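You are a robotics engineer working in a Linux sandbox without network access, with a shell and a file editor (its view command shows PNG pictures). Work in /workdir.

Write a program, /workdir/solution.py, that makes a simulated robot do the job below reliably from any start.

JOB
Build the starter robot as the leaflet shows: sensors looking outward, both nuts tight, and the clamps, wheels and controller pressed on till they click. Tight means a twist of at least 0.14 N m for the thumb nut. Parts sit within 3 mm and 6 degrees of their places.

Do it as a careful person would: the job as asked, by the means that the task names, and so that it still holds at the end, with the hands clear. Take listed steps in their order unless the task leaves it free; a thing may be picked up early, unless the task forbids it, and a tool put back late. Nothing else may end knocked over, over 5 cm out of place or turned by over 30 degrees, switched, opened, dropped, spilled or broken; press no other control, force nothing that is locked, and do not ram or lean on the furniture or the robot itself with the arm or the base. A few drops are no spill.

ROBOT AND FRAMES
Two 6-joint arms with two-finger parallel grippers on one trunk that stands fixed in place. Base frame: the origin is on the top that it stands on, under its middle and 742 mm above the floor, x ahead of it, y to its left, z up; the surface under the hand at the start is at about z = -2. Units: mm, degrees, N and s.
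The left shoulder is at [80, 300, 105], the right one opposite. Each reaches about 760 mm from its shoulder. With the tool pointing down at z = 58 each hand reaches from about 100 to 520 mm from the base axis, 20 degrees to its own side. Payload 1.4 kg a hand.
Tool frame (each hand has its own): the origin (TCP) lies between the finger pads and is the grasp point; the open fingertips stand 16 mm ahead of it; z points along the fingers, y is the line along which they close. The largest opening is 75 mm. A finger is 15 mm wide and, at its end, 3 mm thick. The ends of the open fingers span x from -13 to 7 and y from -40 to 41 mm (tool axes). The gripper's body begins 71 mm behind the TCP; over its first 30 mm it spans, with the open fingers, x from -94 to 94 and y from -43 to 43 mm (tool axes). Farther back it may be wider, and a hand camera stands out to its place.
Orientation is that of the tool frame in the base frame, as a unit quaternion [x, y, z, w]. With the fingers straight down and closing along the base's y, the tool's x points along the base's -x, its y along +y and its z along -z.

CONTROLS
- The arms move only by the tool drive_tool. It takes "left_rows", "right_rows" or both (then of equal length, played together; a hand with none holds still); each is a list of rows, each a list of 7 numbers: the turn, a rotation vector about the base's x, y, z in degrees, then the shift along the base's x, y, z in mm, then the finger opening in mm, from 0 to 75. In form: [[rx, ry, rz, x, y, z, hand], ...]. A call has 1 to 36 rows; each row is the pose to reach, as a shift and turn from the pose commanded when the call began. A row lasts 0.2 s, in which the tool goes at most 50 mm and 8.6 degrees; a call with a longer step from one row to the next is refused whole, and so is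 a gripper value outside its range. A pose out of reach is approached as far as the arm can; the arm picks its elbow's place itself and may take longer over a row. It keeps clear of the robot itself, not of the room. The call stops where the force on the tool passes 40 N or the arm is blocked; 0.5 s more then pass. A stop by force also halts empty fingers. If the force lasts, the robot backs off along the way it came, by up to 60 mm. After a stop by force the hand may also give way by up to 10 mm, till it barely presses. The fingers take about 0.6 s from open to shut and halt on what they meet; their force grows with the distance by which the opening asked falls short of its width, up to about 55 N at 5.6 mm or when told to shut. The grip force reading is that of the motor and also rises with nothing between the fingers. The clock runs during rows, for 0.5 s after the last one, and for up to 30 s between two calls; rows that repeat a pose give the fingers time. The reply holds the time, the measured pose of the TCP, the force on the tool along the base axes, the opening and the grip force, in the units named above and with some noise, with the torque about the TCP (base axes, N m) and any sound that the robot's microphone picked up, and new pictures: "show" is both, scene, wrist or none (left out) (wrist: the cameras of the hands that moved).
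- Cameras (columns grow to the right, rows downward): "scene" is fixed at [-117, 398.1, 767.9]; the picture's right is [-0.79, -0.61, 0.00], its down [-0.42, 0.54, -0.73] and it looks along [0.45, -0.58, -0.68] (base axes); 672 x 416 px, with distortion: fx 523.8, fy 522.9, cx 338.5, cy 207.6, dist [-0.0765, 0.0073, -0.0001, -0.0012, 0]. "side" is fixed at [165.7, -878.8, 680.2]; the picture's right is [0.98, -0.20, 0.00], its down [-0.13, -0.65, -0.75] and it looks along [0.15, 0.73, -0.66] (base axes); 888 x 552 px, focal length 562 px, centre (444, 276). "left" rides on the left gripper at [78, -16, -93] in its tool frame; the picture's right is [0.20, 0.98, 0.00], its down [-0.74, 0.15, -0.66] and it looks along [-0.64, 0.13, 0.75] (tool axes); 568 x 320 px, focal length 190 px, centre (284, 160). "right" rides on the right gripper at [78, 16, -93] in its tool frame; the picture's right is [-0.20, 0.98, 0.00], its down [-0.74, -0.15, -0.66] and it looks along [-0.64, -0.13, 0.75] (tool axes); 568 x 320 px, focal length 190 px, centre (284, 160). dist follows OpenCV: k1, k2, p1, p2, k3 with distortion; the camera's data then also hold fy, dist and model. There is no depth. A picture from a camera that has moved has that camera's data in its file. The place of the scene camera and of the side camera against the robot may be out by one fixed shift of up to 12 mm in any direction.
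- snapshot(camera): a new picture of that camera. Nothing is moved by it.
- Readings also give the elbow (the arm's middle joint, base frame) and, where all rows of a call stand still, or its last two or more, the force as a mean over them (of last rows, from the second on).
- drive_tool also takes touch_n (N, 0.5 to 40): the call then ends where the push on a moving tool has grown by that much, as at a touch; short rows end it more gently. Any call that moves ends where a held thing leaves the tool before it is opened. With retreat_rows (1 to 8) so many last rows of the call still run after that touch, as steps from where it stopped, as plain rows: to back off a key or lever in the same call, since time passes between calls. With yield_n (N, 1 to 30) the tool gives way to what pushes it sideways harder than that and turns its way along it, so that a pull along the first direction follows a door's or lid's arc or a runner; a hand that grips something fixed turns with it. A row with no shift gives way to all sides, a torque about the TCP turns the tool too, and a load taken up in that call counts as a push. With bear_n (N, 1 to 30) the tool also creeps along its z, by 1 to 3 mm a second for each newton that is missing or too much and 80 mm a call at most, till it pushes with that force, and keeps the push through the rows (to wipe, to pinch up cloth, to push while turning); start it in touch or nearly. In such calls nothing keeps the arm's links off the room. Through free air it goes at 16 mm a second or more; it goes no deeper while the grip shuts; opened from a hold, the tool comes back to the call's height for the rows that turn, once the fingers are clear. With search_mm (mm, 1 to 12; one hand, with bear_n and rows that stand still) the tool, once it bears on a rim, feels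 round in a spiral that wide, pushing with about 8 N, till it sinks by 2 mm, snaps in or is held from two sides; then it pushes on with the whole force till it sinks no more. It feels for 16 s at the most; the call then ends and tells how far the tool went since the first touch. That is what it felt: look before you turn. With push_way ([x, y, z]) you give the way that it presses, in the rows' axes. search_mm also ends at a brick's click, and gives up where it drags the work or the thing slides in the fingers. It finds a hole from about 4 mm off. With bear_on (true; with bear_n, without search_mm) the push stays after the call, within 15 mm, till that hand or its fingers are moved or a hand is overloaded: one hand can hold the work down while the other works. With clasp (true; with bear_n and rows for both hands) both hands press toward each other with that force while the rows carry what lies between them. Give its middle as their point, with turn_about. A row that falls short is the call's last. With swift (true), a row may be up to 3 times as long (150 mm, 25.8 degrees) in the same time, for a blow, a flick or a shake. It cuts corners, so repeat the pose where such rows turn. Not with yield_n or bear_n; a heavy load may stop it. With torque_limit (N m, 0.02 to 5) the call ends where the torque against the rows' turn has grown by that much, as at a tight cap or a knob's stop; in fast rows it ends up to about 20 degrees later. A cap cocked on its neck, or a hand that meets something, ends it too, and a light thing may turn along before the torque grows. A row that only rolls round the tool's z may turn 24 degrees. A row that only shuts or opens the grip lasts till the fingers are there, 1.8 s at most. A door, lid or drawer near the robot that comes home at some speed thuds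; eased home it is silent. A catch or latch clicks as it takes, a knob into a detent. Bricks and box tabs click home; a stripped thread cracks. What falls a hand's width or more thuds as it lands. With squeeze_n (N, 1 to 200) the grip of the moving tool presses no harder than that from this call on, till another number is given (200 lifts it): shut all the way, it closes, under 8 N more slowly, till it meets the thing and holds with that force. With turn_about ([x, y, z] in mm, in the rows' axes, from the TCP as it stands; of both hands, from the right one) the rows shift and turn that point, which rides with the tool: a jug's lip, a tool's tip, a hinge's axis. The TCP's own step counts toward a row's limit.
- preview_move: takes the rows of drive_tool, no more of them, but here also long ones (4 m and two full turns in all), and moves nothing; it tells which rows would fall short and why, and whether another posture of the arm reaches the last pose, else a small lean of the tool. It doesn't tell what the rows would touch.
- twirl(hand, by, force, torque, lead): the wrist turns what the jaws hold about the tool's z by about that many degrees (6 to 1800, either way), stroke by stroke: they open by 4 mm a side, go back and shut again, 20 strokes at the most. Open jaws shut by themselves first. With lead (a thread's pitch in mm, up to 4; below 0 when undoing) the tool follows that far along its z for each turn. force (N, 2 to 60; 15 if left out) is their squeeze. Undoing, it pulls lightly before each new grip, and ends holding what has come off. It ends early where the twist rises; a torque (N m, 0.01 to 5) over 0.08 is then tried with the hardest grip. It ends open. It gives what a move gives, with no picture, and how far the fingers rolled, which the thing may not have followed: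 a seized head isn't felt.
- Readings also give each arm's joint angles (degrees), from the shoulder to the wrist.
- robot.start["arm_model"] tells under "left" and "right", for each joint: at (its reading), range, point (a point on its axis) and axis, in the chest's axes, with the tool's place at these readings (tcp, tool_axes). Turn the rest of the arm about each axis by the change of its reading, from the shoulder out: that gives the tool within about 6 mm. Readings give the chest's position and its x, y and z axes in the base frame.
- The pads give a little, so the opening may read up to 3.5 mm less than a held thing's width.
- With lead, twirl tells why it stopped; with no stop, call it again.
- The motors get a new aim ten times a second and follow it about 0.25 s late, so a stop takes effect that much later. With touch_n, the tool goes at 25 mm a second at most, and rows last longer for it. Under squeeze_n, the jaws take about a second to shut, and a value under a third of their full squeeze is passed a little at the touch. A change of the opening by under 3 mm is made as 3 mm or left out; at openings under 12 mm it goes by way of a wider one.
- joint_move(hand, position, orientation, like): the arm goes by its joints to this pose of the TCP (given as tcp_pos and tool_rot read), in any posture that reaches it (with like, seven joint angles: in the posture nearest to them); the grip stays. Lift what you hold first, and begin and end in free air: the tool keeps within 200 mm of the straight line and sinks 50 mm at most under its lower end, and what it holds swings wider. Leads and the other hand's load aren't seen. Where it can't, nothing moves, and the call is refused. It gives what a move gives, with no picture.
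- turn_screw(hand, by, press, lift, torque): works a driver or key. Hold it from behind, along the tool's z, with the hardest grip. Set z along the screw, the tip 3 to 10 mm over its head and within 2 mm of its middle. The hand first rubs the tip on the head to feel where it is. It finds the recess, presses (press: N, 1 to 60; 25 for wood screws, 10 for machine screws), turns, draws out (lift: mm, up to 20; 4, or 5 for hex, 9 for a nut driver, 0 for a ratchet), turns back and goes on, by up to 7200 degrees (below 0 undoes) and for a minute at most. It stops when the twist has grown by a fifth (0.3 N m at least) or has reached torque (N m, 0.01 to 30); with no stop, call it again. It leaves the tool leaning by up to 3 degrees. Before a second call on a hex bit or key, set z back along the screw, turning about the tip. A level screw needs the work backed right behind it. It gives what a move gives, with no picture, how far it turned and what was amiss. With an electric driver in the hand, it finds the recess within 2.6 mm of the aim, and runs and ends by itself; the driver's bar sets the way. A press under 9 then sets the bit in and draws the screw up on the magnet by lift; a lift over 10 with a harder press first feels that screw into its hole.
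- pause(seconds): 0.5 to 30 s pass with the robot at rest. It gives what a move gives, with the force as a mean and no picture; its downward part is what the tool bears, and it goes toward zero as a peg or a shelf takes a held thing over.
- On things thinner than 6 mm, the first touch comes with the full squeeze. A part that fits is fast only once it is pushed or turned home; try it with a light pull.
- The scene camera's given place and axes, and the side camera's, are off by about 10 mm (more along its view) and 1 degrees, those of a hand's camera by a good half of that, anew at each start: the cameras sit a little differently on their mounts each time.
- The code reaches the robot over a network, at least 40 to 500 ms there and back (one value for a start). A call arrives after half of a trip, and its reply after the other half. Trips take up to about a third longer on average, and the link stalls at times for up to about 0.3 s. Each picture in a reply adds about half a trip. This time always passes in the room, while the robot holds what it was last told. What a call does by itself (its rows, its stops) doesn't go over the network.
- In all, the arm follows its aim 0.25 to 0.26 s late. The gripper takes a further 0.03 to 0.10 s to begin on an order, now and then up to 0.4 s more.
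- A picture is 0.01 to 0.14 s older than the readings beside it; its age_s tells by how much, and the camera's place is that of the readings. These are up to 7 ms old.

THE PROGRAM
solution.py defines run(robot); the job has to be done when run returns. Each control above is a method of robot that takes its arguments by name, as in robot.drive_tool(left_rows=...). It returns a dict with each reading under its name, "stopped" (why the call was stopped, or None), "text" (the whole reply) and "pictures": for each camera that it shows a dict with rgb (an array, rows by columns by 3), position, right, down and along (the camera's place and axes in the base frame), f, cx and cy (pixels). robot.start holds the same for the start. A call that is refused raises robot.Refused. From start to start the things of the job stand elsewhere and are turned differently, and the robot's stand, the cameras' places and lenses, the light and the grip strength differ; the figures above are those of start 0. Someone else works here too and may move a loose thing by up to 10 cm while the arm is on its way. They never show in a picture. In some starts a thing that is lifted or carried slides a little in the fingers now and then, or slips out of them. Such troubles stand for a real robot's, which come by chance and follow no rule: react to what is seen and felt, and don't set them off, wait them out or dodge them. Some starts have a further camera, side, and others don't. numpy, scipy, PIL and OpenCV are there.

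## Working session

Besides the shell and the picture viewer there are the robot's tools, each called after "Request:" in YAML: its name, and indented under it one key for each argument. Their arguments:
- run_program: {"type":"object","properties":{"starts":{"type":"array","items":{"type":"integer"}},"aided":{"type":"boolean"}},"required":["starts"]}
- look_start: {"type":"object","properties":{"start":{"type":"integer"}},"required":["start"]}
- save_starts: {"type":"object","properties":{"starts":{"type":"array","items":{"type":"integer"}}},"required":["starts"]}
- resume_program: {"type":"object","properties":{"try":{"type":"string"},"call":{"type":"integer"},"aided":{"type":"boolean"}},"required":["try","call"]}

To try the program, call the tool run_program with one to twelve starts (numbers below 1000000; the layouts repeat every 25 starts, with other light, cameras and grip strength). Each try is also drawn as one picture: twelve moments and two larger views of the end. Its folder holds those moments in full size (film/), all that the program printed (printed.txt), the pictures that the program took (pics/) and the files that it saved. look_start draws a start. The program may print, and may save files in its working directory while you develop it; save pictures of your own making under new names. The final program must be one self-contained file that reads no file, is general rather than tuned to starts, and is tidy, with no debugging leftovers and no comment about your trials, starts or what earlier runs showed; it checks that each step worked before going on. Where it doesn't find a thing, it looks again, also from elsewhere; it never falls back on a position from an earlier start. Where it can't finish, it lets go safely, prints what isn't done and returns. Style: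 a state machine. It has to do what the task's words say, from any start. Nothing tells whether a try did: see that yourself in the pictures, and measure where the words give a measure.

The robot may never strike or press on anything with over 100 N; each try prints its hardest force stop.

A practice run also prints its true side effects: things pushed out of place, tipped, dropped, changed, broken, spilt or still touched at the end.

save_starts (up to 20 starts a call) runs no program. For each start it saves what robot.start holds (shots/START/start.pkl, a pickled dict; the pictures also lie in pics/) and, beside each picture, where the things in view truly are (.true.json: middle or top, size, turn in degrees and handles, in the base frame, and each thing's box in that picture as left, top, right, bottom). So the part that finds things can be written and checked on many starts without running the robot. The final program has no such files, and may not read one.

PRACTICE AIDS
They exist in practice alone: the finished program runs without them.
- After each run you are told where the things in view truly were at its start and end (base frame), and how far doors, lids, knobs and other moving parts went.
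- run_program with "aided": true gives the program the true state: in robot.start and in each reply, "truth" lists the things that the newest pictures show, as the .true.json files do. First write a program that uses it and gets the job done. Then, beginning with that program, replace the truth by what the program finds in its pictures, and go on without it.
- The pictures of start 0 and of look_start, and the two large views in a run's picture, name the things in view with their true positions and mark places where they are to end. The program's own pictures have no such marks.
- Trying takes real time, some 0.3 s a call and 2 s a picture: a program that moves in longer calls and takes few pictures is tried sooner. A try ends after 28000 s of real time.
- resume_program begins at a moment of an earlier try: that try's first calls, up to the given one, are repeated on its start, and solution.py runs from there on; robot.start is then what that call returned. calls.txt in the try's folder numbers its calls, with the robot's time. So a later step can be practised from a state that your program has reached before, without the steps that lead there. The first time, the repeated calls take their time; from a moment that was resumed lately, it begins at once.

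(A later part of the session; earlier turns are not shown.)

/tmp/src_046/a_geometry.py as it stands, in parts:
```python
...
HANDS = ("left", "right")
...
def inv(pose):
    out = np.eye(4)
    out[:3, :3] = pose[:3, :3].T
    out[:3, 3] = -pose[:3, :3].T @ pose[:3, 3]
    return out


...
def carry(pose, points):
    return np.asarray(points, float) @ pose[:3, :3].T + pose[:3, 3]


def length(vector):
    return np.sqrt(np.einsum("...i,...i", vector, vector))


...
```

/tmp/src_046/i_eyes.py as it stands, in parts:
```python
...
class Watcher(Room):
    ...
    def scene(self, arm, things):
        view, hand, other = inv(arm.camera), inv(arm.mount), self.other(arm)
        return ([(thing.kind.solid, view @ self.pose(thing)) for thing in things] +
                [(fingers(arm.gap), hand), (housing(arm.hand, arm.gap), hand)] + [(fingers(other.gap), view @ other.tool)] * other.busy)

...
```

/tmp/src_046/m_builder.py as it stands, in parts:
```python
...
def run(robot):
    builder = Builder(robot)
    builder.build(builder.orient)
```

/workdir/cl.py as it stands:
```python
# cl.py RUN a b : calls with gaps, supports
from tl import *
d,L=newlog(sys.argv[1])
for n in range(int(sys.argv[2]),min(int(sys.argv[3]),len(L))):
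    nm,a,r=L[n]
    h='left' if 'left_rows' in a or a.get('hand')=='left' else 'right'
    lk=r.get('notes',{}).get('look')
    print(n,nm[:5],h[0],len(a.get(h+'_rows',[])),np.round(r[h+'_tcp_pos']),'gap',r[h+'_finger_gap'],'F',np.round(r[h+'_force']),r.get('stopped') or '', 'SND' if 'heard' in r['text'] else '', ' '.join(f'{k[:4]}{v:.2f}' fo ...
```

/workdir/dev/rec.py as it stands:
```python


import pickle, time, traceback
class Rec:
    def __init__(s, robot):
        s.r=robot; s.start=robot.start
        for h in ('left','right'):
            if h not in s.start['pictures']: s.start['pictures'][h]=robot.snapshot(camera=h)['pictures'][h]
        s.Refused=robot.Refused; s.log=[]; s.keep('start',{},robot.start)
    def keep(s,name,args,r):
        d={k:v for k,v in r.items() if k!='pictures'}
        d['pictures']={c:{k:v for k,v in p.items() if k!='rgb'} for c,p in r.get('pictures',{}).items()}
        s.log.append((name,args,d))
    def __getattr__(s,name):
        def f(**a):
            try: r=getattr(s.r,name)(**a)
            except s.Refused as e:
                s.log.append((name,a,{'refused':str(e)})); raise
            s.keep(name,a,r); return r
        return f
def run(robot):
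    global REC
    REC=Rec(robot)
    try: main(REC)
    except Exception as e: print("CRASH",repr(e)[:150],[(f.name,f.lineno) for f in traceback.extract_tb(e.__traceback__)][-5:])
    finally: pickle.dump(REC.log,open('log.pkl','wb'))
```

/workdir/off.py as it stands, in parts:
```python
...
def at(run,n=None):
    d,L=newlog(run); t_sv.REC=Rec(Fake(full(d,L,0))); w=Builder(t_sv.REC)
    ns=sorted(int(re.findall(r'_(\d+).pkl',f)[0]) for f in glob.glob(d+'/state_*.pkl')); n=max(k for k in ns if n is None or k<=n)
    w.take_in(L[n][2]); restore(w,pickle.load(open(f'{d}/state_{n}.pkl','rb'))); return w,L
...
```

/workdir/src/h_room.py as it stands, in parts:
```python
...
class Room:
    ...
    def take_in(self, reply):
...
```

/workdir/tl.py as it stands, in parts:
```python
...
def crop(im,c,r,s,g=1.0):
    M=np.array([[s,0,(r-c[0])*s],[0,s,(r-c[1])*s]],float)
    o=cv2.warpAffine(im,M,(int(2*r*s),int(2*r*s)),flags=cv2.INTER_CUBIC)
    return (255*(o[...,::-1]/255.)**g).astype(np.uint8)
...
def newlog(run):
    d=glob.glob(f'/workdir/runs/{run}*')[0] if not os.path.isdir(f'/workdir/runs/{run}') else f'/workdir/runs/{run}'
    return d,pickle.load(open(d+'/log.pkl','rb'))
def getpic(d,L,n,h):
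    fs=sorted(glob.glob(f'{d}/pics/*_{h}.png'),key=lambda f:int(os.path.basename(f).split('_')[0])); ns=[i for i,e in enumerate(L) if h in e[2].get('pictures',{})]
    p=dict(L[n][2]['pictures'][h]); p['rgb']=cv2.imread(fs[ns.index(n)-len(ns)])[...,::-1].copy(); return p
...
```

```bash
cd /workdir && cat vf.py off.py t_sv.py | head -120
```

```text
# vf.py scale radius RUN:call... : crop between the fingers
from tl import *
s,r=float(sys.argv[1]),int(sys.argv[2]); ims=[]
for a in sys.argv[3:]:
    run,n=a.split(':'); n=int(n); d,L=newlog(run); h=[h for h in HANDS if h in L[n][2]['pictures']][0]
    p=getpic(d,L,n,h); lk=L[n][2]['notes']['look']; tcp=carry(inv(lk[2]),(0,0,25))
    c=min([carry(T,KINDS[k].solid.middle) for k,T,_ in lk[3]],key=lambda c:length(c-tcp)); px=Picture(p).project(c)
    im=crop(p['rgb'],px,r,s); cv2.putText(im,a,(2,12),0,.4,(0,0,255)); ims.append(im)
k=max(1,int(1100/(2*r*s))); ims+=[ims[0]*0]*(-len(ims)%k if len(ims)>k else 0)
cv2.imwrite('/tmp/m.png',np.vstack([np.hstack(ims[i:i+k]) for i in range(0,len(ims),k)]))
# offline restore: from off import *; w,L=at('039_start12',33)
from t_sv import *
import t_sv
def at(run,n=None):
    d,L=newlog(run); t_sv.REC=Rec(Fake(full(d,L,0))); w=Builder(t_sv.REC)
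    ns=sorted(int(re.findall(r'_(\d+).pkl',f)[0]) for f in glob.glob(d+'/state_*.pkl')); n=max(k for k in ns if n is None or k<=n)
    w.take_in(L[n][2]); restore(w,pickle.load(open(f'{d}/state_{n}.pkl','rb'))); return w,L
def show(w):
    print('; '.join(f"{t.kind.name} {w.middle(t)[:2].round().astype(int).tolist()} {yaw_of(w.pose(t)):.0f}{'' if t.sure or not w.loose(t) else '?'}{'' if t.offset is SAME else '*'}" for t in w.things if not t.seat))
import tl,time
tl.log=lambda *a:print(*a); tl.tilts=tilts
def why(w,arm,T,gap=14,obs=None,load=None):
    b=w.clearance(arm,T,gap,[],load); return round(float(b),1),[(ob[0].name,round(float(v),1)) for ob in (w.obstacles() if obs is None else obs) if (v:=w.clearance(arm,T,gap,[ob],load))<min(b,3)]
def whys(w,s,k=6):
    for side in (0,1):
      c=s.costs[side]
      for j in np.argsort(c.ravel())[:k]:
        i,tw=np.unravel_index(j,c.shape); p=s.kind.grasps[i].pinch; tool=w.over_floor(s.tools[i,tw],p)
        if np.isfinite(c[i,tw]): print(side,round(c[i,tw],1),p.width,tool[:3,2],round(tool[2,3]-s.tools[i,tw,2,3],1),[why(w,w.arms[side],T,p.width+3 if s.seat else p.gap,s.obstacles) for T in (tool,s.hovers[i,tw])])
# t_sv.py RUN... : replay the first survey, keep all finds with their errors in /tmp/sv_RUN.pkl
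from tl import *
import time
exec(open('dev/rec.py').read()); exec(open('dev/aid.py').read())
def full(d,L,n):
    r=dict(L[n][2]); r['pictures']={h:getpic(d,L,n,h) for h in r.get('pictures',{})}; return r
class Fake:
    Refused=Exception
    def __init__(s,r): s.start=r
OUT=[]
_f=Overhead.finds
def finds(s,kind,rests):
    for f in _f(s,kind,rests):
        m=carry(s.camera,f.middle); e=min([length(m[:2]-p[:2]) for k,p in KNOWN if k==kind.name],default=999)
        OUT.append(dict(run=run,n=N()-1,k=kind.name,m=m,sup=f.support,hue=f.hue,shown=f.shown,e=e,dist=length(f.middle),lead=f.lead)); yield f
Overhead.finds=finds
if __name__=='__main__':
  for run in sys.argv[1:]:
    d,L=newlog(run); REC=Rec(Fake(full(d,L,0))); w=Surveyor(REC); OUT.clear()
    last=min(int(re.findall(r'_(\d+).pkl',f)[0]) for f in glob.glob(d+'/state_*.pkl')); s=pickle.load(open(f'{d}/state_{last}.pkl','rb'))
    x,y,a=[s['state'][t[1]] for t in s['things'] if t[0]=='leaflet'][0]
    KNOWN=[(t[0],s['state'][t[1]]) for t in s['things'] if t[5]>1.4]+[(NAMES[t['name']],np.array(t['centre'])) for e in L[:last] for t in e[2].get('truth',[]) if t['name'] in NAMES]
    w.leaflet=w.add(KINDS['leaflet'],SAME,shift(x,y)@turn(z=a),0)
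    for n,(nm,a,r) in enumerate(L[:last+1]):
        if 'refused' in r: continue
        w.take_in(r); REC.log.append(L[n])
        for arm in w.arms:
            if a.get('show')=='wrist' and arm.hand in r['pictures']: w.scan(arm,full(d,L,n))
    report(w); pickle.dump((OUT,getattr(w,'odd',None),getattr(w,'shown',None),[(t.kind.name,w.pose(t)) for t in w.things]),open(f'/tmp/sv{os.environ.get("TAG","")}_{run}.pkl','wb'))
```

```bash
cd /workdir && cat src/ia_spotting.py; grep -n "CONTROLLER" -A6 src/c_shapes.py
```

```text
# ------------------------------------------------------------------ spotting parts in a picture

GRID, FARTHEST = 1.5, 340.0


@dataclass(eq=False)
class Find:
    """A part that a picture seems to show: how it rests, its pose in the camera, and how well it fits."""
    kind: Kind
    rest: np.ndarray
    pose: np.ndarray
    fit: float
    support: float = 0.0
    hue: float = 0.0
    shown: float = 0.0
    lead: float = 0.0

    @property
    def score(self):
        return self.support + 0.5 * self.hue + 0.3 * self.fit - 0.08 * (self.rest is not SAME)

    @property
    def middle(self):
        return carry(self.pose, self.kind.solid.middle)


class Overhead:
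    """A picture redrawn on a level grid just over the table, in tones against the bare table around."""

    def __init__(self, picture, camera, table, scene, area):
        self.picture, self.camera, self.table, self.scene = picture, camera, table, scene
        steps = np.arange(-FARTHEST - 60, FARTHEST + 60, GRID)
        self.points = np.dstack(np.meshgrid(steps + camera[0, 3], steps + camera[1, 3], table + 10, indexing="ij"))
        seen = carry(inv(camera), self.points)
        pixels = picture.project(seen)
        self.rays = seen / np.maximum(seen[..., 2:], 1)
        self.area = area(self.points)
        free = picture.holds(pixels) & (length(seen) < FARTHEST + 60) & (self.area > 0.1)
        free[free] = render(scene, self.rays[free], camera[2, :3])[0] < 0
        self.free = ndimage.binary_erosion(free, iterations=2)
        tone = tones(np.maximum(picture.sample(pixels), 0))
        bare = (self.free & (length(tone[..., 1:] - 0.04) < 0.16) & (tone[..., 0] > -1.2)).astype(np.float32)[..., None]
        around = cv2.blur(tone * bare, (71, 71)) / (cv2.blur(bare, (71, 71))[..., None] + 1e-4)
        filled = np.clip(np.where(bare, tone, around) * 100 + 160, 0, 255).astype(np.uint8)
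        self.tone = tone - (cv2.medianBlur(filled, 31).astype(np.float32) - 159.5) / 100
        light = self.tone[..., 0]
        detail = cv2.GaussianBlur((light - cv2.GaussianBlur(light, None, 2)) ** 2, None, 1.5)
        hue = length(self.tone[..., 1:])
        self.oddness = (light / np.where(light > 0, 0.12, 0.3)) ** 2 + (hue / 0.09) ** 2 + np.minimum(detail / 0.035 ** 2, 4)
        self.layers = np.dstack([self.tone, np.minimum(self.oddness, 8), self.free]).reshape(-1, 5).T.astype(np.float32, order="C")

    def gain(self, cells, expected):
        """Up to 1, how much better than the bare table an expected tone explains these cells; light and gloss may alter it."""
        light, red, yellow, oddness, free = self.layers.take(cells[0] * len(self.free) + cells[1], axis=1, mode="clip")
        misfit = (((light - expected[..., 0]) / 0.42) ** 2 +
                  ((red - expected[..., 1]) ** 2 + (yellow - expected[..., 2]) ** 2) / (0.09 + 0.3 * length(expected[..., 1:])) ** 2)
        return np.clip((oddness - 2 - misfit) / 4, -0.5, 1) * free

    def shows(self, point):
        """From 0 to 1, how plainly a part at this point of the camera's frame would be seen."""
        eye, way = self.camera[:3, 3], self.camera[:3, :3] @ point
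        x, y = ((eye + way * (self.points[0, 0, 2] - eye[2]) / way[2] - self.points[0, 0])[:2] / GRID).astype(int).clip(8, len(self.free) - 8)
        return self.free[x - 8:x + 8, y - 8:y + 8].all() * np.clip((FARTHEST - length(point)) / 120, 0, 1)

    def clutter(self, points):
        """For each point, the shares of the table round it that don't look bare, and that are shown at all."""
        near = self.free & (length(self.points - self.camera[:3, 3]) < FARTHEST)
        shares = cv2.blur(np.dstack([near & (self.oddness > 4), near]).astype(np.float32), (17, 17))
        return shares[tuple(((points - self.points[0, 0])[:, :2] / GRID).astype(int).clip(0, len(near) - 1).T)].T

    def seeds(self, kind):
        """The cells round which most has the colours of this kind."""
        odd, likeness = np.nonzero(self.free & (self.oddness > 2)), np.zeros(self.free.shape, np.float32)
        likeness[odd] = np.max([self.gain(odd, tones(np.array(colour))) for colour in kind.colours], 0).clip(0)
        size = kind.solid.radius / GRID
        likeness = cv2.GaussianBlur(likeness, None, size / 3.5)
        peaks = np.argwhere((likeness == cv2.dilate(likeness, np.ones((int(size) + 4,) * 2))) & (likeness > 0.14))
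        return sorted(peaks, key=lambda cell: -likeness[tuple(cell)] * self.area[tuple(cell)] ** 2)[:kind.count + 4]

    def template(self, kind, pose, seed, stride, reach):
        """The cells near a seed that a part at this pose in the camera covers, and its tones there."""
        patch = np.clip(seed[:, None] + stride * np.mgrid[-reach:reach + 1, -reach:reach + 1].reshape(2, -1), 0, len(self.free) - 1)
        owner, _, colour = render([(kind.solid, pose)], self.rays[tuple(patch)], self.camera[2, :3])
        return patch[:, owner == 0], tones(colour[owner == 0]).astype(np.float32)

    def on_table(self, kind, rest, yaw, ray):
        """The pose in the camera of a part that rests on the table with its middle on this ray."""
        level, eye, way = turn(z=yaw) @ rest, self.camera[:3, 3], self.camera[:3, :3] @ ray
        middle = carry(level, kind.solid.middle)
        return inv(self.camera) @ shift(*(eye + way * (self.table + middle[2] - eye[2]) / way[2] - middle)) @ level

    def match(self, kind, rest, yaw, seed):
        """The best place near a seed for a part that rests and is turned like this."""
        stride = max(round(kind.solid.radius / 16), 1)
        cells, expected = self.template(kind, self.on_table(kind, rest, yaw, self.rays[tuple(seed)]), seed, stride, 18)
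        moves = np.clip(seed[:, None] + stride * np.mgrid[-5:6, -5:6].reshape(2, -1), 0, len(self.free) - 1) - seed[:, None]
        gains = self.gain(cells[:, None] + moves[..., None], expected).sum(1)
        ray = self.rays[tuple(seed + moves[:, gains.argmax()])]
        return Find(kind, rest, self.on_table(kind, rest, yaw, ray), gains.max() / (len(expected) + 10))

    def refine(self, find, seed):
        """Fits the edges of a find, and measures how far its hues agree and how much of it is shown."""
        solid = find.kind.solid
        about = restep(shift(*-carry(self.camera, find.middle)) @ self.camera @ find.pose)
        spread = np.array([1.5, 1.5, 7, solid.radius / 9, solid.radius / 9, 3])
        seen = sight(self.picture, [(solid, find.pose), *self.scene], 0, self.camera[2, :3], about * spread ** 2 @ about.T)
        find.pose, find.support = seen.pose, min(seen.support, 1.35 * seen.weakest) * seen.count / (seen.count + 4)
        cells, expected = self.template(find.kind, find.pose, seed, 1, int(1.5 * solid.radius))
        free = self.free[tuple(cells)]
        one, other = (tone[free, 1:] * np.minimum(1.5 * np.exp(tone[free, :1]), 1) for tone in (expected, self.tone[tuple(cells)]))
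        find.hue = 1 - 2 * ((one - other) ** 2).sum() / ((one ** 2).sum() + (other ** 2).sum() + 0.02 * len(one) + 1e-6)
        find.shown = free.sum() / (len(free) + 1)
        return find

    def finds(self, kind, rests):
        """The best find at each seed, with its lead over other ways in which the part might lie there."""
        for seed in self.seeds(kind):
            peaks = []
            for rest in rests:
                ring = [self.match(kind, rest, yaw, seed) for yaw in np.arange(0, kind.period(rest), 15)]
                top = np.argmax([find.fit for find in ring])
                tops = [find for index, find in enumerate(ring) if find.fit >= max(ring[index - 1].fit, ring[index + 1 - len(ring)].fit)]
                if ring[top].fit > 0.12:
                    peaks += {*sorted(tops, key=lambda find: -find.fit)[:3], ring[top - len(ring) // 2]}
            peaks.sort(key=lambda find: -find.fit)
            if max((self.refine(find, seed).support for find in peaks[:2 * len(rests)]), default=0) > 0.15:
                peaks = peaks[:2 * len(rests)] + [self.refine(find, seed) for find in peaks[2 * len(rests):]]
                best, *others = sorted(peaks, key=lambda find: -find.score)
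                rivals = [find.score for find in others if kind.turned(inv(best.pose) @ find.pose) > 25]
                best.lead = min(best.score - max(rivals, default=0), 0.3)
                yield best


45:CONTROLLER = Solid([box((-10.5, 10.5), (-19, 19), (8.3, 9.9), NAVY), box((-7, 7), (-13, 5.1), (9.9, 18.8), STEEL),
46-                    box((-4, 4), (13.7, 19.5), (9.9, 12.9), WHITE),
47-                    *paired([box((7, 8.1), (-16.1, 14.2), (0, 5.9), BRONZE), box((6.4, 8.8), (-16.1, 14.3), (5.9, 8.3), BLACK)])])
48-STRIP = Solid([box((-70, 70), (-18, 18), (0, 2), WHITE),
49-               *[piece for x in (-52, 0, 52) for piece in placed(shift(x), rim(7.8, 3, 2.6, (2, 8), WHITE))]])
50-WHEEL_STAND = Solid([box((-18, 18), (-24, 24), (0, 3), WHITE), box((-9, 9), (-16, 16), (3, 12), WHITE)])
51-DECK_STAND = Solid([rod(0, 0, 42, (0, 12), WHITE)])
```

```bash
cd /workdir && cat > vp.py <<'EOF'
# vp.py scale radius RUN:x,y:a-b ... : the nearest pictures of a table point between calls a..b (2 each)
from off import *
s,r=float(sys.argv[1]),int(sys.argv[2]); ims=[]
for a in sys.argv[3:]:
    run,xy,rng,*k=a.split(':'); lo,hi=map(int,rng.split('-')); w,L=at(run,hi); d,_=newlog(run); P=np.r_[eval(xy),w.world.table+8]; c=[]
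    for n in range(lo,min(hi,len(L)-1)+1):
        for h in L[n][2].get('pictures',{}):
            if h in HANDS:
                w.take_in(L[n][2]); arm=w.arms[HANDS.index(h)]; q=carry(inv(arm.camera),P)
                px=q[:2]/q[2]*190+(284,160)
                if q[2]>20 and 30<px[0]<538 and 30<px[1]<290: c.append((length(q),n,h,px))
    for dist,n,h,px in sorted(c,key=lambda e:e[0])[:int(k[0]) if k else 2]:
        im=crop(getpic(d,L,n,h)['rgb'],px,r,s); cv2.putText(im,f'{run[-2:]}:{n} {dist:.0f}',(2,12),0,.4,(0,0,255)); ims.append(im)
k=max(1,int(1100/(2*r*s))); ims+=[ims[0]*0]*(-len(ims)%k if len(ims)>k else 0)
cv2.imwrite('/tmp/m.png',np.vstack([np.hstack(ims[i:i+k]) for i in range(0,len(ims),k)]))
EOF
grep -n "plan controller" runs/046_start44/dbg.txt | head -3; python3 cl.py 046_start44 1141 1146 | cut -c1-200; python3 vp.py 2 60 046_start25:179,119:1449-1470 046_start25:342,-104:1428-1436:1 046_start29:412,447:1118-1140:3 && echo ok
```

```text
375:1129 plan controller 4 left [487.5 327.6] [319.5  44.1] [-11, -11]
1141 drive l 3 [474. 339.  34.] gap 12.9 F [-1.  1. -0.]   
1142 drive l 3 [470. 339.  68.] gap 12.9 F [-0. -1. -0.]   cont0.58
1143 drive l 22 [166. 109.  78.] gap 12.9 F [ 1. -1.  0.]   
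1144 drive l 1 [166. 108.  78.] gap 59.6 F [-1.  0. -2.]   
1145 drive l 1 [166. 108.  78.] gap 0.0 F [ 1.  0. -0.]   
ok
```

```bash
cd /workdir && python3 vp.py 2 60 046_start25:179,119:1449-1470 046_start25:342,-104:1428-1433:1 046_start29:412,447:1118-1140:3 046_start44:166,108:1146-1300:2 && echo ok
```

```text
ok
```

View /tmp/m.png

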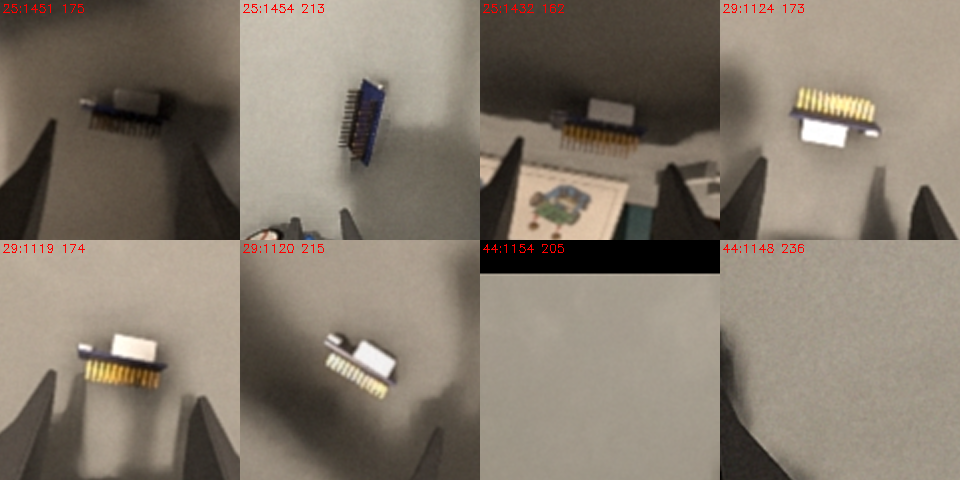

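```bash
cd /workdir && cat src/j_plans.py
```

```text
# ------------------------------------------------------------------ choosing arms, grasps and places

LOOSE, HOVER = 3.0, 50.0
RELAY_COST = 12.0
WRIST = (-44, 0, -240, 1)
FOOTPRINT = np.vstack([np.linspace(a, b, 9) for a, b in itertools.pairwise(
    [(30, -60, 0), (46, -44, 0), (59, 8, 0), (59, 48, 0), (46, 60, 0), (0, 60, 0), (-46, 60, 0), (-59, 48, 0), (-59, 8, 0), (-46, -44, 0), (-30, -60, 0), (30, -60, 0)])])
ELBOW_ROOM = np.vstack([FOOTPRINT[::5], [(x, y, 0) for x in (-80, 80) for y in (5, 28, 50)]])
HULL_CORNERS = HAND_HULL.corners[ConvexHull(HAND_HULL.corners).vertices]


@dataclass(eq=False)
class Stance:
    """How an arm holds a part at a station: the grasp, the twin of the part that it is taken on, and the fingers' opening."""
    station: "Station"
    arm: Arm
    grasp: Grasp
    twin: np.ndarray
    gap: float
    cost: float = 0.0


class Station:
    """A pose of a part and the ways in which the arms can hold it there; their room is checked when they are asked for."""

    def __init__(self, room, kind, pose, obstacles, cost=0.0, seat=None, rest=None, lies=None):
        self.room, self.kind, self.pose, self.obstacles, self.checked = room, kind, pose, obstacles, {}
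        self.seat, self.rest, self.lies = seat, rest, lies
        self.tools = (pose @ np.array(kind.twins))[None] @ np.array([grasp.tool for grasp in kind.grasps])[:, None]
        self.hovers, self.way_in = self.tools @ shift(z=-HOVER), shift(z=12)
        lean = np.arccos(np.clip(-self.tools[..., 2, 2], -1, 1)) / RAD
        cost = cost + (lean / (11 if seat else kind.easy_tilt)) ** 2 + np.array([grasp.pinch.cost / 2 for grasp in kind.grasps])[:, None]
        cost = cost + room.dice.uniform(0, 4 * room.setbacks, cost.shape)
        if seat:
            chassis = pose @ inv(seat.pose)
            self.hovers = shift(*chassis[:3, :3] @ seat.way * (seat.entry + 3) + (0, 0, 25)) @ self.tools
            self.tools = shift(*chassis[:3, :3] @ seat.way * seat.short) @ self.tools
            self.way_in = shift(*chassis[:3, :3] @ seat.way * (seat.entry + 7 - seat.short))
            flat_view = np.maximum(0.72 - self.tools[..., 2, :3] @ (0.6, 0, -0.8), 0) * seat.way[2]
            cost = cost + 1 - self.tools[..., :2, 0] @ unit(chassis[:2, 3] - pose[:2, 3]) + (flat_view / 0.05) ** 2
        height = (self.tools[..., 2, :3] @ HULL_CORNERS.T).min(-1) + self.tools[..., 2, 3] - room.world.table
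        possible, self.costs = (lean < (3 if seat and seat.hold == "thread" else 62)) & (height > 2), []
        for arm in room.arms:
            postures = [inverse(arm.hand, tools) - room.world.state[FIRST[arm.hand] + OFFSETS] for tools in (self.tools, self.hovers)]
            spare = np.minimum(*map(joint_room, postures))
            cramped = np.maximum(16 - spare, 0) ** 2 / 40 + np.maximum(postures[0][..., 2] - 134, 0) ** 2 / 5
            near, wrist = (length(point[..., :2] - BASE[room.other(arm).hand][:2]) for point in (pose[:, 3], self.hovers @ WRIST))
            crowded = np.maximum(320 - near, 0) / 6 + np.maximum(220 - wrist, 0) / 2
            self.costs.append(np.where(possible & (spare > 4) & (wrist > 130), cost + cramped + crowded, np.inf))
        self.bounds = np.min(self.costs, axis=2)

    def surcharge(self, costs):
        """Adds to what each arm's stances cost."""
        self.costs = [old + new for old, new in zip(self.costs, costs)]
        self.bounds = np.min(self.costs, axis=2)

    def best(self, side, index):
        """The cheapest stance with room for this arm and grasp, or None."""
        if (side, index) not in self.checked:
            arm, grasp, costs = self.room.arms[side], self.kind.grasps[index], self.costs[side][index]
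            pinch, best = grasp.pinch, None
            rooms = {LOOSE: 0} if self.seat else {pinch.room: 0, pinch.room / 2: pinch.room / 2}
            for twin, (room, extra) in itertools.product(np.argsort(costs), rooms.items()):
                if costs[twin] + extra >= (best.cost if best else np.inf):
                    continue
                tool, hover = self.room.over_floor(self.tools[index, twin], pinch), self.hovers[index, twin]
                raised = tool[2, 3] - self.tools[index, twin, 2, 3]
                spare = AMPLE if raised < 7 else -1
                for pose in (tool, between(tool, hover, 0.3), hover, self.way_in @ tool):
                    spare = min(spare, self.room.clearance(arm, pose, pinch.width + room, self.obstacles)) if spare > -1 else spare
                cost = costs[twin] + extra + 6 * max(1.5 - spare, 0) + 20 * (raised > 5)
                if spare > (-0.5 if self.seat else 0.5) and cost < (best.cost if best else np.inf):
                    best = Stance(self, arm, grasp, self.kind.twins[twin], pinch.width + room, cost)
            self.checked[side, index] = best
            self.bounds[side, index] = best.cost if best else np.inf
        return self.checked[side, index]


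class InHand:
    """Stands for the station of a part that an arm holds already."""

    def __init__(self, arm):
        self.bounds = np.full((len(HANDS), len(arm.held.kind.grasps)), np.inf)
        misses = [length(to_step(arm.held.offset @ grasp.tool)) for grasp in arm.held.kind.grasps]
        key = HANDS.index(arm.hand), np.argmin(misses)
        self.bounds[key], self.checked = 0, {key: Stance(self, arm, arm.grasp, SAME, 0)}

    def best(self, side, index):
        return self.checked[side, index]


def carry_costs(heres, theres):
    """The least that it can cost to carry a part from each of some stations to each of others."""
    bounds = np.array([there.bounds for there in theres]).reshape(len(theres), -1)
    return np.array([(here.bounds.ravel() + bounds).min(1) for here in heres])


def settle(here, there):
    """The two stances that seem cheapest for a carry, or None if they had yet to be checked."""
    key = np.unravel_index((here.bounds + there.bounds).argmin(), here.bounds.shape)
    if key in here.checked and key in there.checked:
        return here.best(*key), there.best(*key)
    if here.best(*key):
        there.best(*key)
    return None


def first_carry(starts, goals, relays=(), stops=0):
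    """The cost and the first two stances of the cheapest way from a start to a goal with so many stops at relays."""
    legs = list(zip([starts] + [[take for _, take in relays]] * stops, [[put for put, _ in relays]] * stops + [goals]))
    while starts and goals and (relays or not stops):
        totals, sources = np.zeros(len(starts)), []
        for heres, theres in legs:
            costs = totals[:, None] + carry_costs(heres, theres)
            totals = costs.min(0)
            sources.append(costs.argmin(0))
        if np.isinf(totals.min()):
            break
        index, carries = totals.argmin(), []
        for (heres, theres), source in zip(legs[::-1], sources[::-1]):
            carries.append(settle(heres[source[index]], theres[index]))
            index = source[index]
        if all(carries):
            return totals.min(), carries[-1]
    return np.inf, None


def near_side(points):
    """The pinches on the near side of a part with these points, in a frame at its top whose x leads away from the arm."""
    def width(depth):
        return np.ptp(np.r_[0, points[points[:, 0] < depth, 1]])

    pinches = [Pinch(shift(-short, 0, -drop) @ turn(y=-lean), min(2 * np.abs(points[:, 1]).max(), 60),
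                     3 * short - 3 * drop + 25 * (width(12 - short) - width(5.5 - short)))
               for short, drop, lean in itertools.product((0, 3, 6, 9, 13), (2, 6), (0, 3, 5, 6.5, 8))]
    return Kind("near side of a part", 0, MOTOR, pinches=pinches)


def awkwardness(chassis):
    """How badly the chassis stands for one hand to work on its rear while the other holds its front."""
    rear, front, costs = carry(chassis, (0, 45, 0))[:2], carry(chassis, (0, -17, 0))[:2], []
    for worker, helper in itertools.permutations(BASE[hand][:2] for hand in HANDS):
        strains = np.maximum(np.abs([length(rear - worker) - 320, length(front - helper) - 440]) - (60, 90), 0) / 25
        facing = np.arccos(np.clip(unit(front - rear) @ unit(unit(helper - front) + unit(rear - worker)), -1, 1)) / RAD
        costs.append(strains @ strains + (facing / 20) ** 2)
    return min(costs)


class Planner(Surveyor):
    @property
    def chassis(self):
        return self.all_of(KINDS["chassis"])[0]

    def over_floor(self, tool, pinch):
        """The tool's pose, raised as far as its fingertips need to clear the floor of the pinch."""
        lowest = carry(tool, finger_shape(round(pinch.gap))[0].corners)[:, 2].min()
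        return shift(z=max(self.world.table + pinch.floor - lowest, 0)) @ tool

    def room_at(self, points, *ignored):
        """How far each of these points on the table is from the nearest thing."""
        outlines = [carry(pose, kind.skeleton) for kind, pose in self.obstacles(*ignored)]
        outlines += [FOOTED.skeleton(15), CELLS[self.unexplained() > 0.25]]
        behind = carry(inv(self.pose(self.leaflet)), points)[:, 1] > -30
        return KDTree(np.vstack(outlines)[:, :2]).query(points[:, :2])[0] * (self.kit_area(points) > 0.4) * ~behind

    def free_spots(self, kind, *ignored):
        """Roomy places that were seen to be bare and that one arm or both reach well, each with a cost."""
        room = self.room_at(CELLS, *ignored) - kind.solid.radius
        strain = [(np.maximum(np.abs(length(CELLS[:, :2] - BASE[hand][:2]) - 330) - 70, 0) / 50) ** 2 for hand in HANDS]
        cost = np.where(room > 18, (np.maximum(70 - room, 0) / 25) ** 2 + 30 * np.maximum(0.8 - self.shown, 0), np.inf)
        cost += length(CELLS - self.middle(self.chassis)) / 150
        spots = {}
        for wanted in (*strain, sum(strain)):
            total = cost + wanted
            for _ in range(3):
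                spots[total.argmin()] = cost[total.argmin()]
                total = np.where(length(CELLS - CELLS[total.argmin()]) < 60, np.inf, total)
        return [(CELLS[index], cost) for index, cost in spots.items()]

    def relays(self, kind, *ignored):
        """Pairs of stations at which a part can be put down, if need be leaning so that it tips upright, and taken again."""
        obstacles, pairs = self.obstacles(*ignored), []
        for ((x, y, _), cost), (rest, leans) in itertools.product(self.free_spots(kind, *ignored), kind.stands()):
            for yaw in np.arange(0, kind.period(rest), 45):
                lies = shift(x, y, self.world.table) @ turn(z=yaw) @ rest
                take = Station(self, kind, lies, obstacles)
                for lean in leans:
                    pose = lies @ turn(*lean)
                    pose = shift(z=self.world.table - carry(pose, kind.solid.corners)[:, 2].min()) @ pose
                    pairs.append((Station(self, kind, pose, obstacles, RELAY_COST + cost + (length(lean) / 9) ** 2, rest=rest, lies=lies), take))
        return pairs

    def seat_stations(self, seats):
        """The stations of those seats to which nothing on the table bars the way."""
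        chassis, others = self.pose(self.chassis), self.obstacles(self.chassis, *self.fitted)

        def free(seat):
            poses = [chassis @ shift(*np.multiply(seat.way, height)) @ seat.pose for height in (2, seat.entry, seat.entry + 9)]
            return all(gap_between((seat.kind.solid, seat.kind.skeleton), (kind.solid, kind.skeleton), inv(pose) @ other) > 4
                       for pose in poses for kind, other in others)

        return [Station(self, seat.kind, chassis @ seat.pose, self.obstacles(), seat=seat) for seat in seats if free(seat)]

    def plan_slide(self):
        """The part by which to slide the chassis over the table to a handier pose, and the stances at both ends."""
        handle = next((thing for thing in self.fitted if thing.kind is KINDS["deck"]), self.chassis)
        built, start = [self.chassis, *self.fitted], self.pose(self.chassis)
        offset, steps = inv(start) @ self.pose(handle), np.arange(-150, 151, 15)
        moves = [(shift(x, y) @ start @ turn(z=yaw), np.hypot(x, y) / 60 + abs(yaw) / 90)
                 for x in steps for y in steps for yaw in range(-105, 106, 15) if np.hypot(x, y) + abs(yaw) >= 30]
        rooms = self.room_at(np.vstack([carry(pose, ELBOW_ROOM) for pose, _ in moves]), *built).reshape(len(moves), -1).min(1)
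        costs = [cost + awkwardness(pose) + max(25 - room, 0) ** 2 / 30 for (pose, cost), room in zip(moves, rooms)]
        moves = [(costs[index], moves[index][0]) for index in np.argsort(costs)]
        moves = moves[:200] + moves[200:3000:6]
        swept = [carry(between(start, pose, share), FOOTPRINT) for _, pose in moves for share in np.linspace(0, 1, 9)]
        rooms = self.room_at(np.reshape(swept, (-1, 3)), *built).reshape(-1, 9, len(FOOTPRINT)).min(2)
        tight = np.maximum(np.minimum(rooms[:, 0], 16) - rooms.min(1), 0) ** 2 / 12 + 4 * (rooms[:, 1:] < 4).sum(1) ** 2
        obstacles = self.obstacles(*built)
        goals = [Station(self, handle.kind, moves[index][1] @ offset, obstacles, moves[index][0] + tight[index])
                 for index in np.argsort([cost for cost, _ in moves] + tight)[:120]]
        here = Station(self, handle.kind, start @ offset, self.obstacles(handle))
        here.surcharge([np.inf if arm.held else 0 for arm in self.arms])
        stances = first_carry([here], goals)[1]
        if not stances:
            raise Trouble("the chassis cannot be brought to a handier place")
        log("slide", stances[0].arm.hand, apart(start, stances[1].station.pose @ inv(offset)), round(awkwardness(start)), round(awkwardness(stances[1].station.pose @ inv(offset))), round(stances[1].cost))
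        return handle, *stances

    def stance_at(self, kind, pose, *ignored):
        """The best stance for taking hold of a part at this pose."""
        station = Station(self, kind, pose, self.obstacles(*ignored))
        stances = first_carry([station], [station])[1]
        if not stances:
            raise Awkward(f"no hand gets at the {kind.name}")
        return stances[0]

    def plan_drag(self, thing):
        """The stance in which the fingertips get at a part that no hand can take, and the step by which to draw it."""
        points, obstacles = carry(self.pose(thing), thing.kind.skeleton), self.obstacles(thing)
        tops = points[points[:, 2] > points[:, 2].max() - 1]
        stations = [Station(self, PAW, shift(*tops[length(tops - tops.mean(0)).argmin()]), obstacles, 80 * (self.drags != 4))]
        for arm, slant in itertools.product(self.arms, (0, -12, 12, -25, 25)):
            x, y, _ = self.middle(thing) - BASE[arm.hand]
            top = shift(*self.middle(thing)[:2], tops[:, 2].max()) @ turn(z=np.arctan2(y, x) / RAD + slant)
            stations.append(Station(self, near_side(carry(inv(top), points)), top, obstacles))
        stances = min((first_carry([station], [station]) for station in stations), key=lambda way: way[0])[1]
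        if not stances:
            raise Trouble(f"the {thing.kind.name} is out of reach")
        station = stances[0].station
        arm, tool, middle = stances[0].arm, station.pose @ stances[0].twin @ stances[0].grasp.tool, self.middle(thing)

        def cost(step):
            over = middle[None] + step + (0, 0, 100)
            tall = min(FIXTURES.distance(over, 150), LEAFLET.distance(carry(inv(self.pose(self.leaflet)), over), 150))
            rooms = self.room_at(np.vstack(np.linspace(points, points + step, 6)), thing).reshape(6, -1).min(1)
            blocked = min(joint_room(arm.joints_for(shift(*step) @ tool)) - 3, self.clearance(arm, shift(*step) @ tool, stances[0].gap, obstacles)) < 0
            return max(length(over[0] - BASE[arm.hand]), 500) - tall - min(rooms[-1], 25) + 3 * np.maximum(6 - rooms, 0).sum() + 500 * blocked

        return stances[0], min((carry(turn(z=angle), (reach, 0, 0)) for angle in range(0, 360, 15) for reach in (22, 42, 85)[:2 + (stances[0].gap > 0)]), key=cost)

    def plan_rest(self, arm):
        """The stance in which to put down what an arm holds."""
        stances = first_carry([InHand(arm)], [put for put, _ in self.relays(arm.held.kind)])[1]
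        if not stances:
            raise Trouble(f"there is no place to put the {arm.held.kind.name}")
        return stances[1]

    def plan(self, seats):
        """The part to take next for one of these seats, and the stances to take it and to put it."""
        kind = seats[0].kind
        starts = ({InHand(arm): arm.held for arm in self.arms if arm.held} or
                  {Station(self, kind, self.pose(thing), self.obstacles(thing), 5 * (not thing.sure)): thing
                   for thing in self.all_of(kind) if self.loose(thing)})
        goals, relays = self.seat_stations(seats), None
        if not first_carry(goals, goals)[1]:
            raise Awkward(f"no hand gets at the place of the {kind.name}")
        cost, stances = first_carry(list(starts), goals)
        for stops in (1, 2, 3):
            if cost > (RELAY_COST + 8) * stops ** 2:
                relays = relays or self.relays(kind)
                cost, stances = min((cost, stances), first_carry(list(starts), goals, relays, stops), key=lambda way: way[0])
        if not stances:
            thing = max(starts.values(), key=lambda thing: thing.belief)
            raise Trouble(f"the {kind.name} cannot be brought to its place") if self.holder(thing) else Unhandy(thing)
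        log("plan", kind.name, round(cost), stances[0].arm.hand, self.middle(starts[stances[0].station])[:2], stances[1].station.pose[:2, 3], tilts(stances))
        return starts[stances[0].station], *stances
```

```bash
cd /workdir && cat src/h_room.py; cat t_far.py
```

```text
# ------------------------------------------------------------------ the room that the arms have

HAND_HULL = Solid([box((-92, 13), (-50, 50), (-110, -55), DARK), box((-88, -55), (-45, 45), (-60, -45), DARK),
                   box((55, 97), (-36, 36), (-130, -82), DARK), rod(-44, 0, 36, (-250, -110), DARK, 8)])
HAND_POINTS = HAND_HULL.skeleton(12)
HAND = Kind("hand", 0, Solid(HAND_HULL.pieces + fingers(0).pieces))
LINK = Kind("link", 0, Solid([rod(0, 0, 55, (-45, 45), DARK, 8)]))
MAST = (-5, 0)
FIXTURES = Solid([rod(0, 0, 54, (-9, 52), DARK), rod(0, 0, 43, (52, 108), DARK), rod(*MAST, 28, (108, 700), DARK),
                  *[rod(*BASE[hand][:2], radius, heights, DARK) for hand in HANDS for radius, heights in ((42, (0, 60)), (55, (60, 170)))]])
FOOTED = Solid(FIXTURES.pieces + [box((14, 106), (BASE[hand][1] - 108, BASE[hand][1] + 108), (-5, 4), DARK) for hand in HANDS])
AMPLE, FAR = 22.0, 33.0
SURROUNDINGS = Solid([box((-2000, 2000), (200, 900), (-900, 2000), DARK), box((330, 2000), (130, 900), (-900, 2000), DARK),
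                      box((-2000, -680), (-90, 900), (-900, 310), DARK)])
INWARD = {"left": -1, "right": 1}
DRAWN_IN, TUCKED = (0, 102, 80), (-10, 121, 81)
SCATTER = np.array([18, 15, 15, 12, 8, 30])


def folded(swing, fold=TUCKED, roll=0.0):
    """The posture in which the shoulder, elbow and wrist take this fold."""
    return np.r_[swing, fold, 0, np.clip(roll, -45, 45)]


def link_points(hand, joints):
    """Points along the middle of an arm, from its shoulder by way of its wrist motor to its camera."""
    frames = joint_frames(hand, joints)
    marks = [*(frame[:3, 3] for frame in frames[1:4]), *carry(frames[4], [(-50, 0, 0), (0, 0, 0)]),
             *carry(frames[-1], [(-50, 0, -70), (0, 0, -25), (55, 0, -95)])]
    return np.vstack([np.linspace(a, b, int(length(b - a) / 35) + 2) for a, b in zip(marks, marks[1:])])


@functools.lru_cache(maxsize=None)
def finger_shape(gap):
    solid = fingers(gap, padded=True)
    return solid, solid.skeleton(3)


def gap_between(one, other, pose):
    """The distance between two (solid, points) pairs, the other at pose in the frame of the one."""
    if length(carry(pose, other[0].middle) - one[0].middle) > one[0].radius + other[0].radius + FAR:
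        return FAR
    return min(one[0].distance(carry(pose, other[1]), FAR), other[0].distance(carry(inv(pose), one[1]), FAR))


def paced(postures, spares):
    """Some of the closely spaced postures of a leg: more of them near its ends and where there is little room."""
    index = 0
    while index < len(postures):
        index += int(np.clip(min(min(spares[index:index + 6]) / 5, 1 + index, (len(postures) - index + 1) / 2), 1, 4))
        yield postures[index - 1]


class Room:
    """The arms and the things, and the free ways among them."""

    def __init__(self, robot):
        self.robot, self.world, self.things, self.upset, self.clicked = robot, World(), [], set(), False
        self.setbacks = self.slides = self.drags = self.stops = self.leeway = 0
        self.dice = np.random.default_rng(0)
        self.arms = [Arm(hand, self.world, self.call) for hand in HANDS]
        self.take_in(robot.start)

    def take_in(self, reply):
        for arm in self.arms:
            arm.read(reply)
        self.clicked |= bool(re.search("click|snap", str(reply.get("heard"))))
        for arm in self.arms:
            if arm.held and arm.gap < min(arm.grasp.pinch.width - 5, 6):
                raise Lost(arm.held)
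        return reply

    def call(self, control, **arguments):
        try:
            return self.take_in(getattr(self.robot, control)(**arguments))
        except self.robot.Refused as refusal:
            raise Refusal(f"{control} was refused: {refusal}")

    def other(self, arm):
        return self.arms[arm is self.arms[0]]

    def holder(self, thing):
        return next((arm for arm in self.arms if arm.held is thing), None)

    def pose(self, thing):
        arm = self.holder(thing)
        return (arm.tool if arm else self.world.pose(thing.place)) @ thing.offset

    def add(self, kind, rest, pose, spread):
        thing = Thing(kind, self.world.new_place(), rest)
        self.world.put(thing.place, pose @ inv(rest), spread)
        self.things.append(thing)
        return thing

    def obstacles(self, *ignored):
        """The kinds and poses of the things that lie about, and of an arm that is at work."""
        obstacles = [(thing.kind, self.pose(thing)) for thing in self.things if thing not in ignored and not self.holder(thing)]
        obstacles += [(kind, pose @ shift(x, -self.leeway)) for kind, pose in obstacles
                      for x in (-self.leeway, self.leeway) if x and kind.name == "leaflet"]
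        for arm in self.arms:
            if arm.busy and arm not in ignored:
                obstacles += [(HAND, arm.tool)] + [(LINK, shift(*point)) for point in link_points(arm.hand, arm.joints)[:-11:2]]
        return obstacles

    def clearance(self, arm, tool, gap, obstacles, load=None):
        """How many mm the arm has to spare with its tool at this pose; the fingers need none, the rest some."""
        table, back, hand, tips = self.world.table, inv(tool), (HAND_HULL, HAND_POINTS), finger_shape(round(gap))
        hull = carry(tool, HAND_POINTS)
        spare = [AMPLE, carry(tool, tips[0].corners)[:, 2].min() - table, hull[:, 2].min() - table - 3,
                 FIXTURES.distance(np.vstack([hull, carry(tool, tips[0].corners)]), FAR) - 6 + self.setbacks]
        if load:
            spare.append(carry(tool @ load.offset, load.kind.solid.corners)[:, 2].min() - table)
        for kind, pose in obstacles:
            shape, tall = (kind.solid, kind.skeleton), kind.name == "leaflet"
            spare += [gap_between(tips, shape, back @ pose) - 8 * tall, gap_between(hand, shape, back @ pose) - 3 - 8 * tall]
            if tall:
                links = link_points(arm.hand, inverse(arm.hand, tool))[7:-8]
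                wall = min(SURROUNDINGS.distance(carry(inv(pose), links), 80) - 45, SURROUNDINGS.distance(carry(inv(pose), hull), 80) - 15,
                           length(links[:, :2] - MAST).min() - 75)
                spare += [kind.solid.distance(carry(inv(pose), links), 80) - 50, max(wall, wall / 3)]
            if load:
                spare.append(gap_between((load.kind.solid, load.kind.skeleton), shape, inv(load.offset) @ back @ pose))
        return min(spare)

    def raised(self, arm, joints, height):
        """The posture with the tool lifted to this height."""
        pose = forward(arm.hand, joints)
        return np.clip(inverse(arm.hand, shift(z=max(height - pose[2, 3], 0)) @ pose), LOWEST + 4, HIGHEST - 4)

    def detours(self, arm, start, goal):
        """Ever more roundabout lists of postures to pass between two others."""
        yield []
        for drawn_in in ([], *([folded(joints[0], fold, joints[5]) for joints in (start, goal)] for fold in (DRAWN_IN, TUCKED))):
            for height in (85, 110, 140):
                yield [self.raised(arm, start, height), *drawn_in, self.raised(arm, goal, height)]
        for _ in range(200):
            yield [self.raised(arm, joints + (folded(joints[0]) - joints) * self.dice.random() + self.dice.normal(0, SCATTER), 100)
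                   for joints in (start, goal)]

    def route(self, arm, goal, gap):
        """Postures that lead to the posture goal through free air, with more room the farther they are from the two ends."""
        start, obstacles, ways = arm.joints, self.obstacles(arm), []

        def spare(joints):
            bumps = [length(joint_frames(arm.hand, joints)[4][:3, 3] - bump) / 2 - 15 for bump in arm.bumps]
            return min([self.clearance(arm, self.world.tool(arm.hand, joints), gap, obstacles, arm.held), *bumps])

        ends = np.array([forward(arm.hand, joints)[:3, 3] for joints in (start, goal)])
        least = np.array([spare(start), spare(goal)]) - 1
        floor = min(8, *least) - self.setbacks
        for detour in self.detours(arm, start, goal):
            legs = [postures_between(arm.hand, a, b, 11) for a, b in itertools.pairwise([start, *detour, goal])]
            postures = np.vstack(legs)
            spares = list(itertools.takewhile(lambda room: room >= floor, map(spare, postures)))
            if len(spares) == len(postures):
                away = np.array([length(ends - forward(arm.hand, joints)[:3, 3]) for joints in postures])
                wished = np.minimum(least + away / 2, np.maximum(least, 0) + away / 5).min(1).clip(max=18)
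                shares = np.split(spares, np.cumsum([len(leg) for leg in legs]))
                ways.append(((wished - spares).max(), [joints for leg in zip(legs, shares) for joints in paced(*leg)]))
                ways.sort(key=lambda way: way[0])
                if ways[0][0] < len(ways):
                    break
        if not ways:
            raise Trouble(f"the {arm.hand} arm has no free way")
        return ways[0][1] + [goal]

    def travel(self, arm, goal, opening=None, **options):
        """Takes the arm to the posture goal; the other arm first gets out of its way, unless it is at work."""
        postures = self.route(arm, goal, max(arm.gap, opening or 0))
        if not self.other(arm).busy:
            self.make_way(self.other(arm), np.vstack([link_points(arm.hand, joints) for joints in postures]))
        return self.follow(arm, postures, opening, **options)

    def make_way(self, arm, swept):
        """Folds the arm and swings it aside if it is near these points."""
        def distance(joints):
            return length(link_points(arm.hand, joints)[:, None] - swept).min()

        aside = [folded(swing * INWARD[arm.hand], fold) for fold in (TUCKED, DRAWN_IN) for swing in sorted(range(-120, 106, 15), key=abs)]
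        for joints in sorted([arm.joints, *aside], key=lambda joints: -min(distance(joints) + 8 * (joints is arm.joints), 215)):
            if distance(joints) < 115:
                break
            if joints is arm.joints:
                return
            if self.clearance(arm, self.world.tool(arm.hand, joints), arm.gap, self.obstacles(arm)) > 5:
                with contextlib.suppress(Trouble):
                    self.follow(arm, self.route(arm, joints, arm.gap))
                    return
        raise Trouble(f"the {arm.hand} arm cannot get out of the way")

    def follow(self, arm, postures, opening=None, **options):
        """Plays the postures, and goes on after a row that fell a little short; backs off what blocks the arm, and notes where."""
        start, goal = arm.joints, postures[-1]
        if (np.abs(arm.lag - arm.free_lag) > STICKING).any():
            arm.anchor()
        for _ in range(5):
            reply = arm.play(postures + [goal] * ("show" in options), opening, **options)
            misses = np.abs(np.subtract(postures, arm.joints)).max(1)
            if reply["stopped"] or "meet" in reply["text"]:
                arm.bumps.append(joint_frames(arm.hand, postures[min(misses.argmin() + 1, len(misses) - 1)])[4][:3, 3])
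                if reply["stopped"]:
                    arm.send([start, *postures][max(misses.argmin() - 1, 0):][:1])
                break
            if misses[-1] < 5 or length(apart(forward(arm.hand, arm.joints), forward(arm.hand, goal))) < 12:
                arm.free_lag = arm.lag
                return reply
            postures = postures[misses.argmin() + 1:] or [goal]
        raise Trouble(f"the {arm.hand} arm did not arrive")


import json,glob,numpy as np,sys
def things(s):
    out={}
    for f in glob.glob(f'shots/{s}/pics/*.true.json'):
        j=json.load(open(f)); j=j if isinstance(j,list) else j.get('things',j)
        for t in j: out[(t['name'],tuple(t.get('centre',t.get('top',[0,0,0]))))]=t
    return out
S=sorted(int(s.split('/')[1]) for s in glob.glob('shots/*'))
for lay in range(25):
  row=[]
  for s in [s for s in S if s%25==lay]:
    r=sorted([(min(np.hypot(c[0]-60,c[1]-y) for y in (300,-300)),n.split()[-1]) for (n,c) in things(s) if 'leaflet' not in n])
    row.append(f"{s}: "+' '.join(f'{n}{d:.0f}' for d,n in r if d>615 or d<140))
  print(' | '.join(row))
```

```bash
cd /workdir && python3 t_far.py | grep -E "[a-z][0-9]{3}" | cut -c1-900; sed -n 1,161p src/a_geometry.py | grep -n "BASE\|LOWEST\|HIGHEST\|UPPER\|def " | head -40
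```

```text
4: spacer681 | 29: spacer681 | 500004: spacer681
6: wheel118 | 31: wheel118
7: spacer650 spacer676 sensor754 clamp803 nut832 sensor880 sensor883 | 32:  | 57:  | 82: spacer650 spacer676 sensor754 clamp803 nut832 sensor880 sensor883 | 1007: spacer650 spacer676 sensor754 clamp803 nut832 sensor880 sensor883
9: spacer137 board649 motor663 clamp692 wheel715 spacer751 | 34: wheel109 | 1009: wheel109
11: spacer127 | 36: clamp127
12: motor123 | 37: nut700
14: spacer637 sensor703 | 39: motor137 | 500014: motor137
16:  | 41: wheel137
17: sensor130 | 42: sensor130
23: battery117 nut118 | 48: 
24: wheel656 clamp692 battery706 | 49: wheel656 clamp692 battery706 | 500024: wheel656 clamp692 battery706
20:def shift(x=0.0, y=0.0, z=0.0):
26:def turn(x=0.0, y=0.0, z=0.0):
33:def inv(pose):
40:def to_pose(step):
45:def to_step(pose):
49:def carry(pose, points):
53:def length(vector):
57:def unit(vector):
61:def wrap(angle):
65:def yaw_of(pose):
69:def between(a, b, share):
74:def apart(a, b):
79:def moved(pose, step):
84:def restep(pose):
98:BASE = {"left": np.array([60.0, 300.0, 105.0]), "right": np.array([60.0, -300.0, 105.0])}
102:LOWEST = np.array([-148.0, -88, 14, -88, -88, -118])
103:HIGHEST = np.array([148.0, 118, 158, 88, 88, 118])
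106:def joint_frames(hand, joints):
108:    pose, frames = shift(*BASE[hand]), []
115:def forward(hand, joints):
119:def inverse(hand, pose):
121:    x, y, z = np.moveaxis(pose[..., :3, 3] - pose[..., :3, :3] @ FLANGE - BASE[hand], -1, 0)
138:def gravity_torques(frames):
149:def joint_room(joints):
151:    return np.minimum(joints - LOWEST, HIGHEST - joints).min(-1)
154:def postures_between(hand, start, goal, pace):
```

```bash
cd /workdir && python3 - <<'EOF'
import cv2,numpy as np,glob
ims=[]
for s in (14,49):
    f=sorted(glob.glob(f'shots/{s}/pics/*scene.png'))[0]; ims.append(cv2.imread(f))
cv2.imwrite('/tmp/m.png',np.hstack(ims))
EOF
echo ok
```

```text
ok
```

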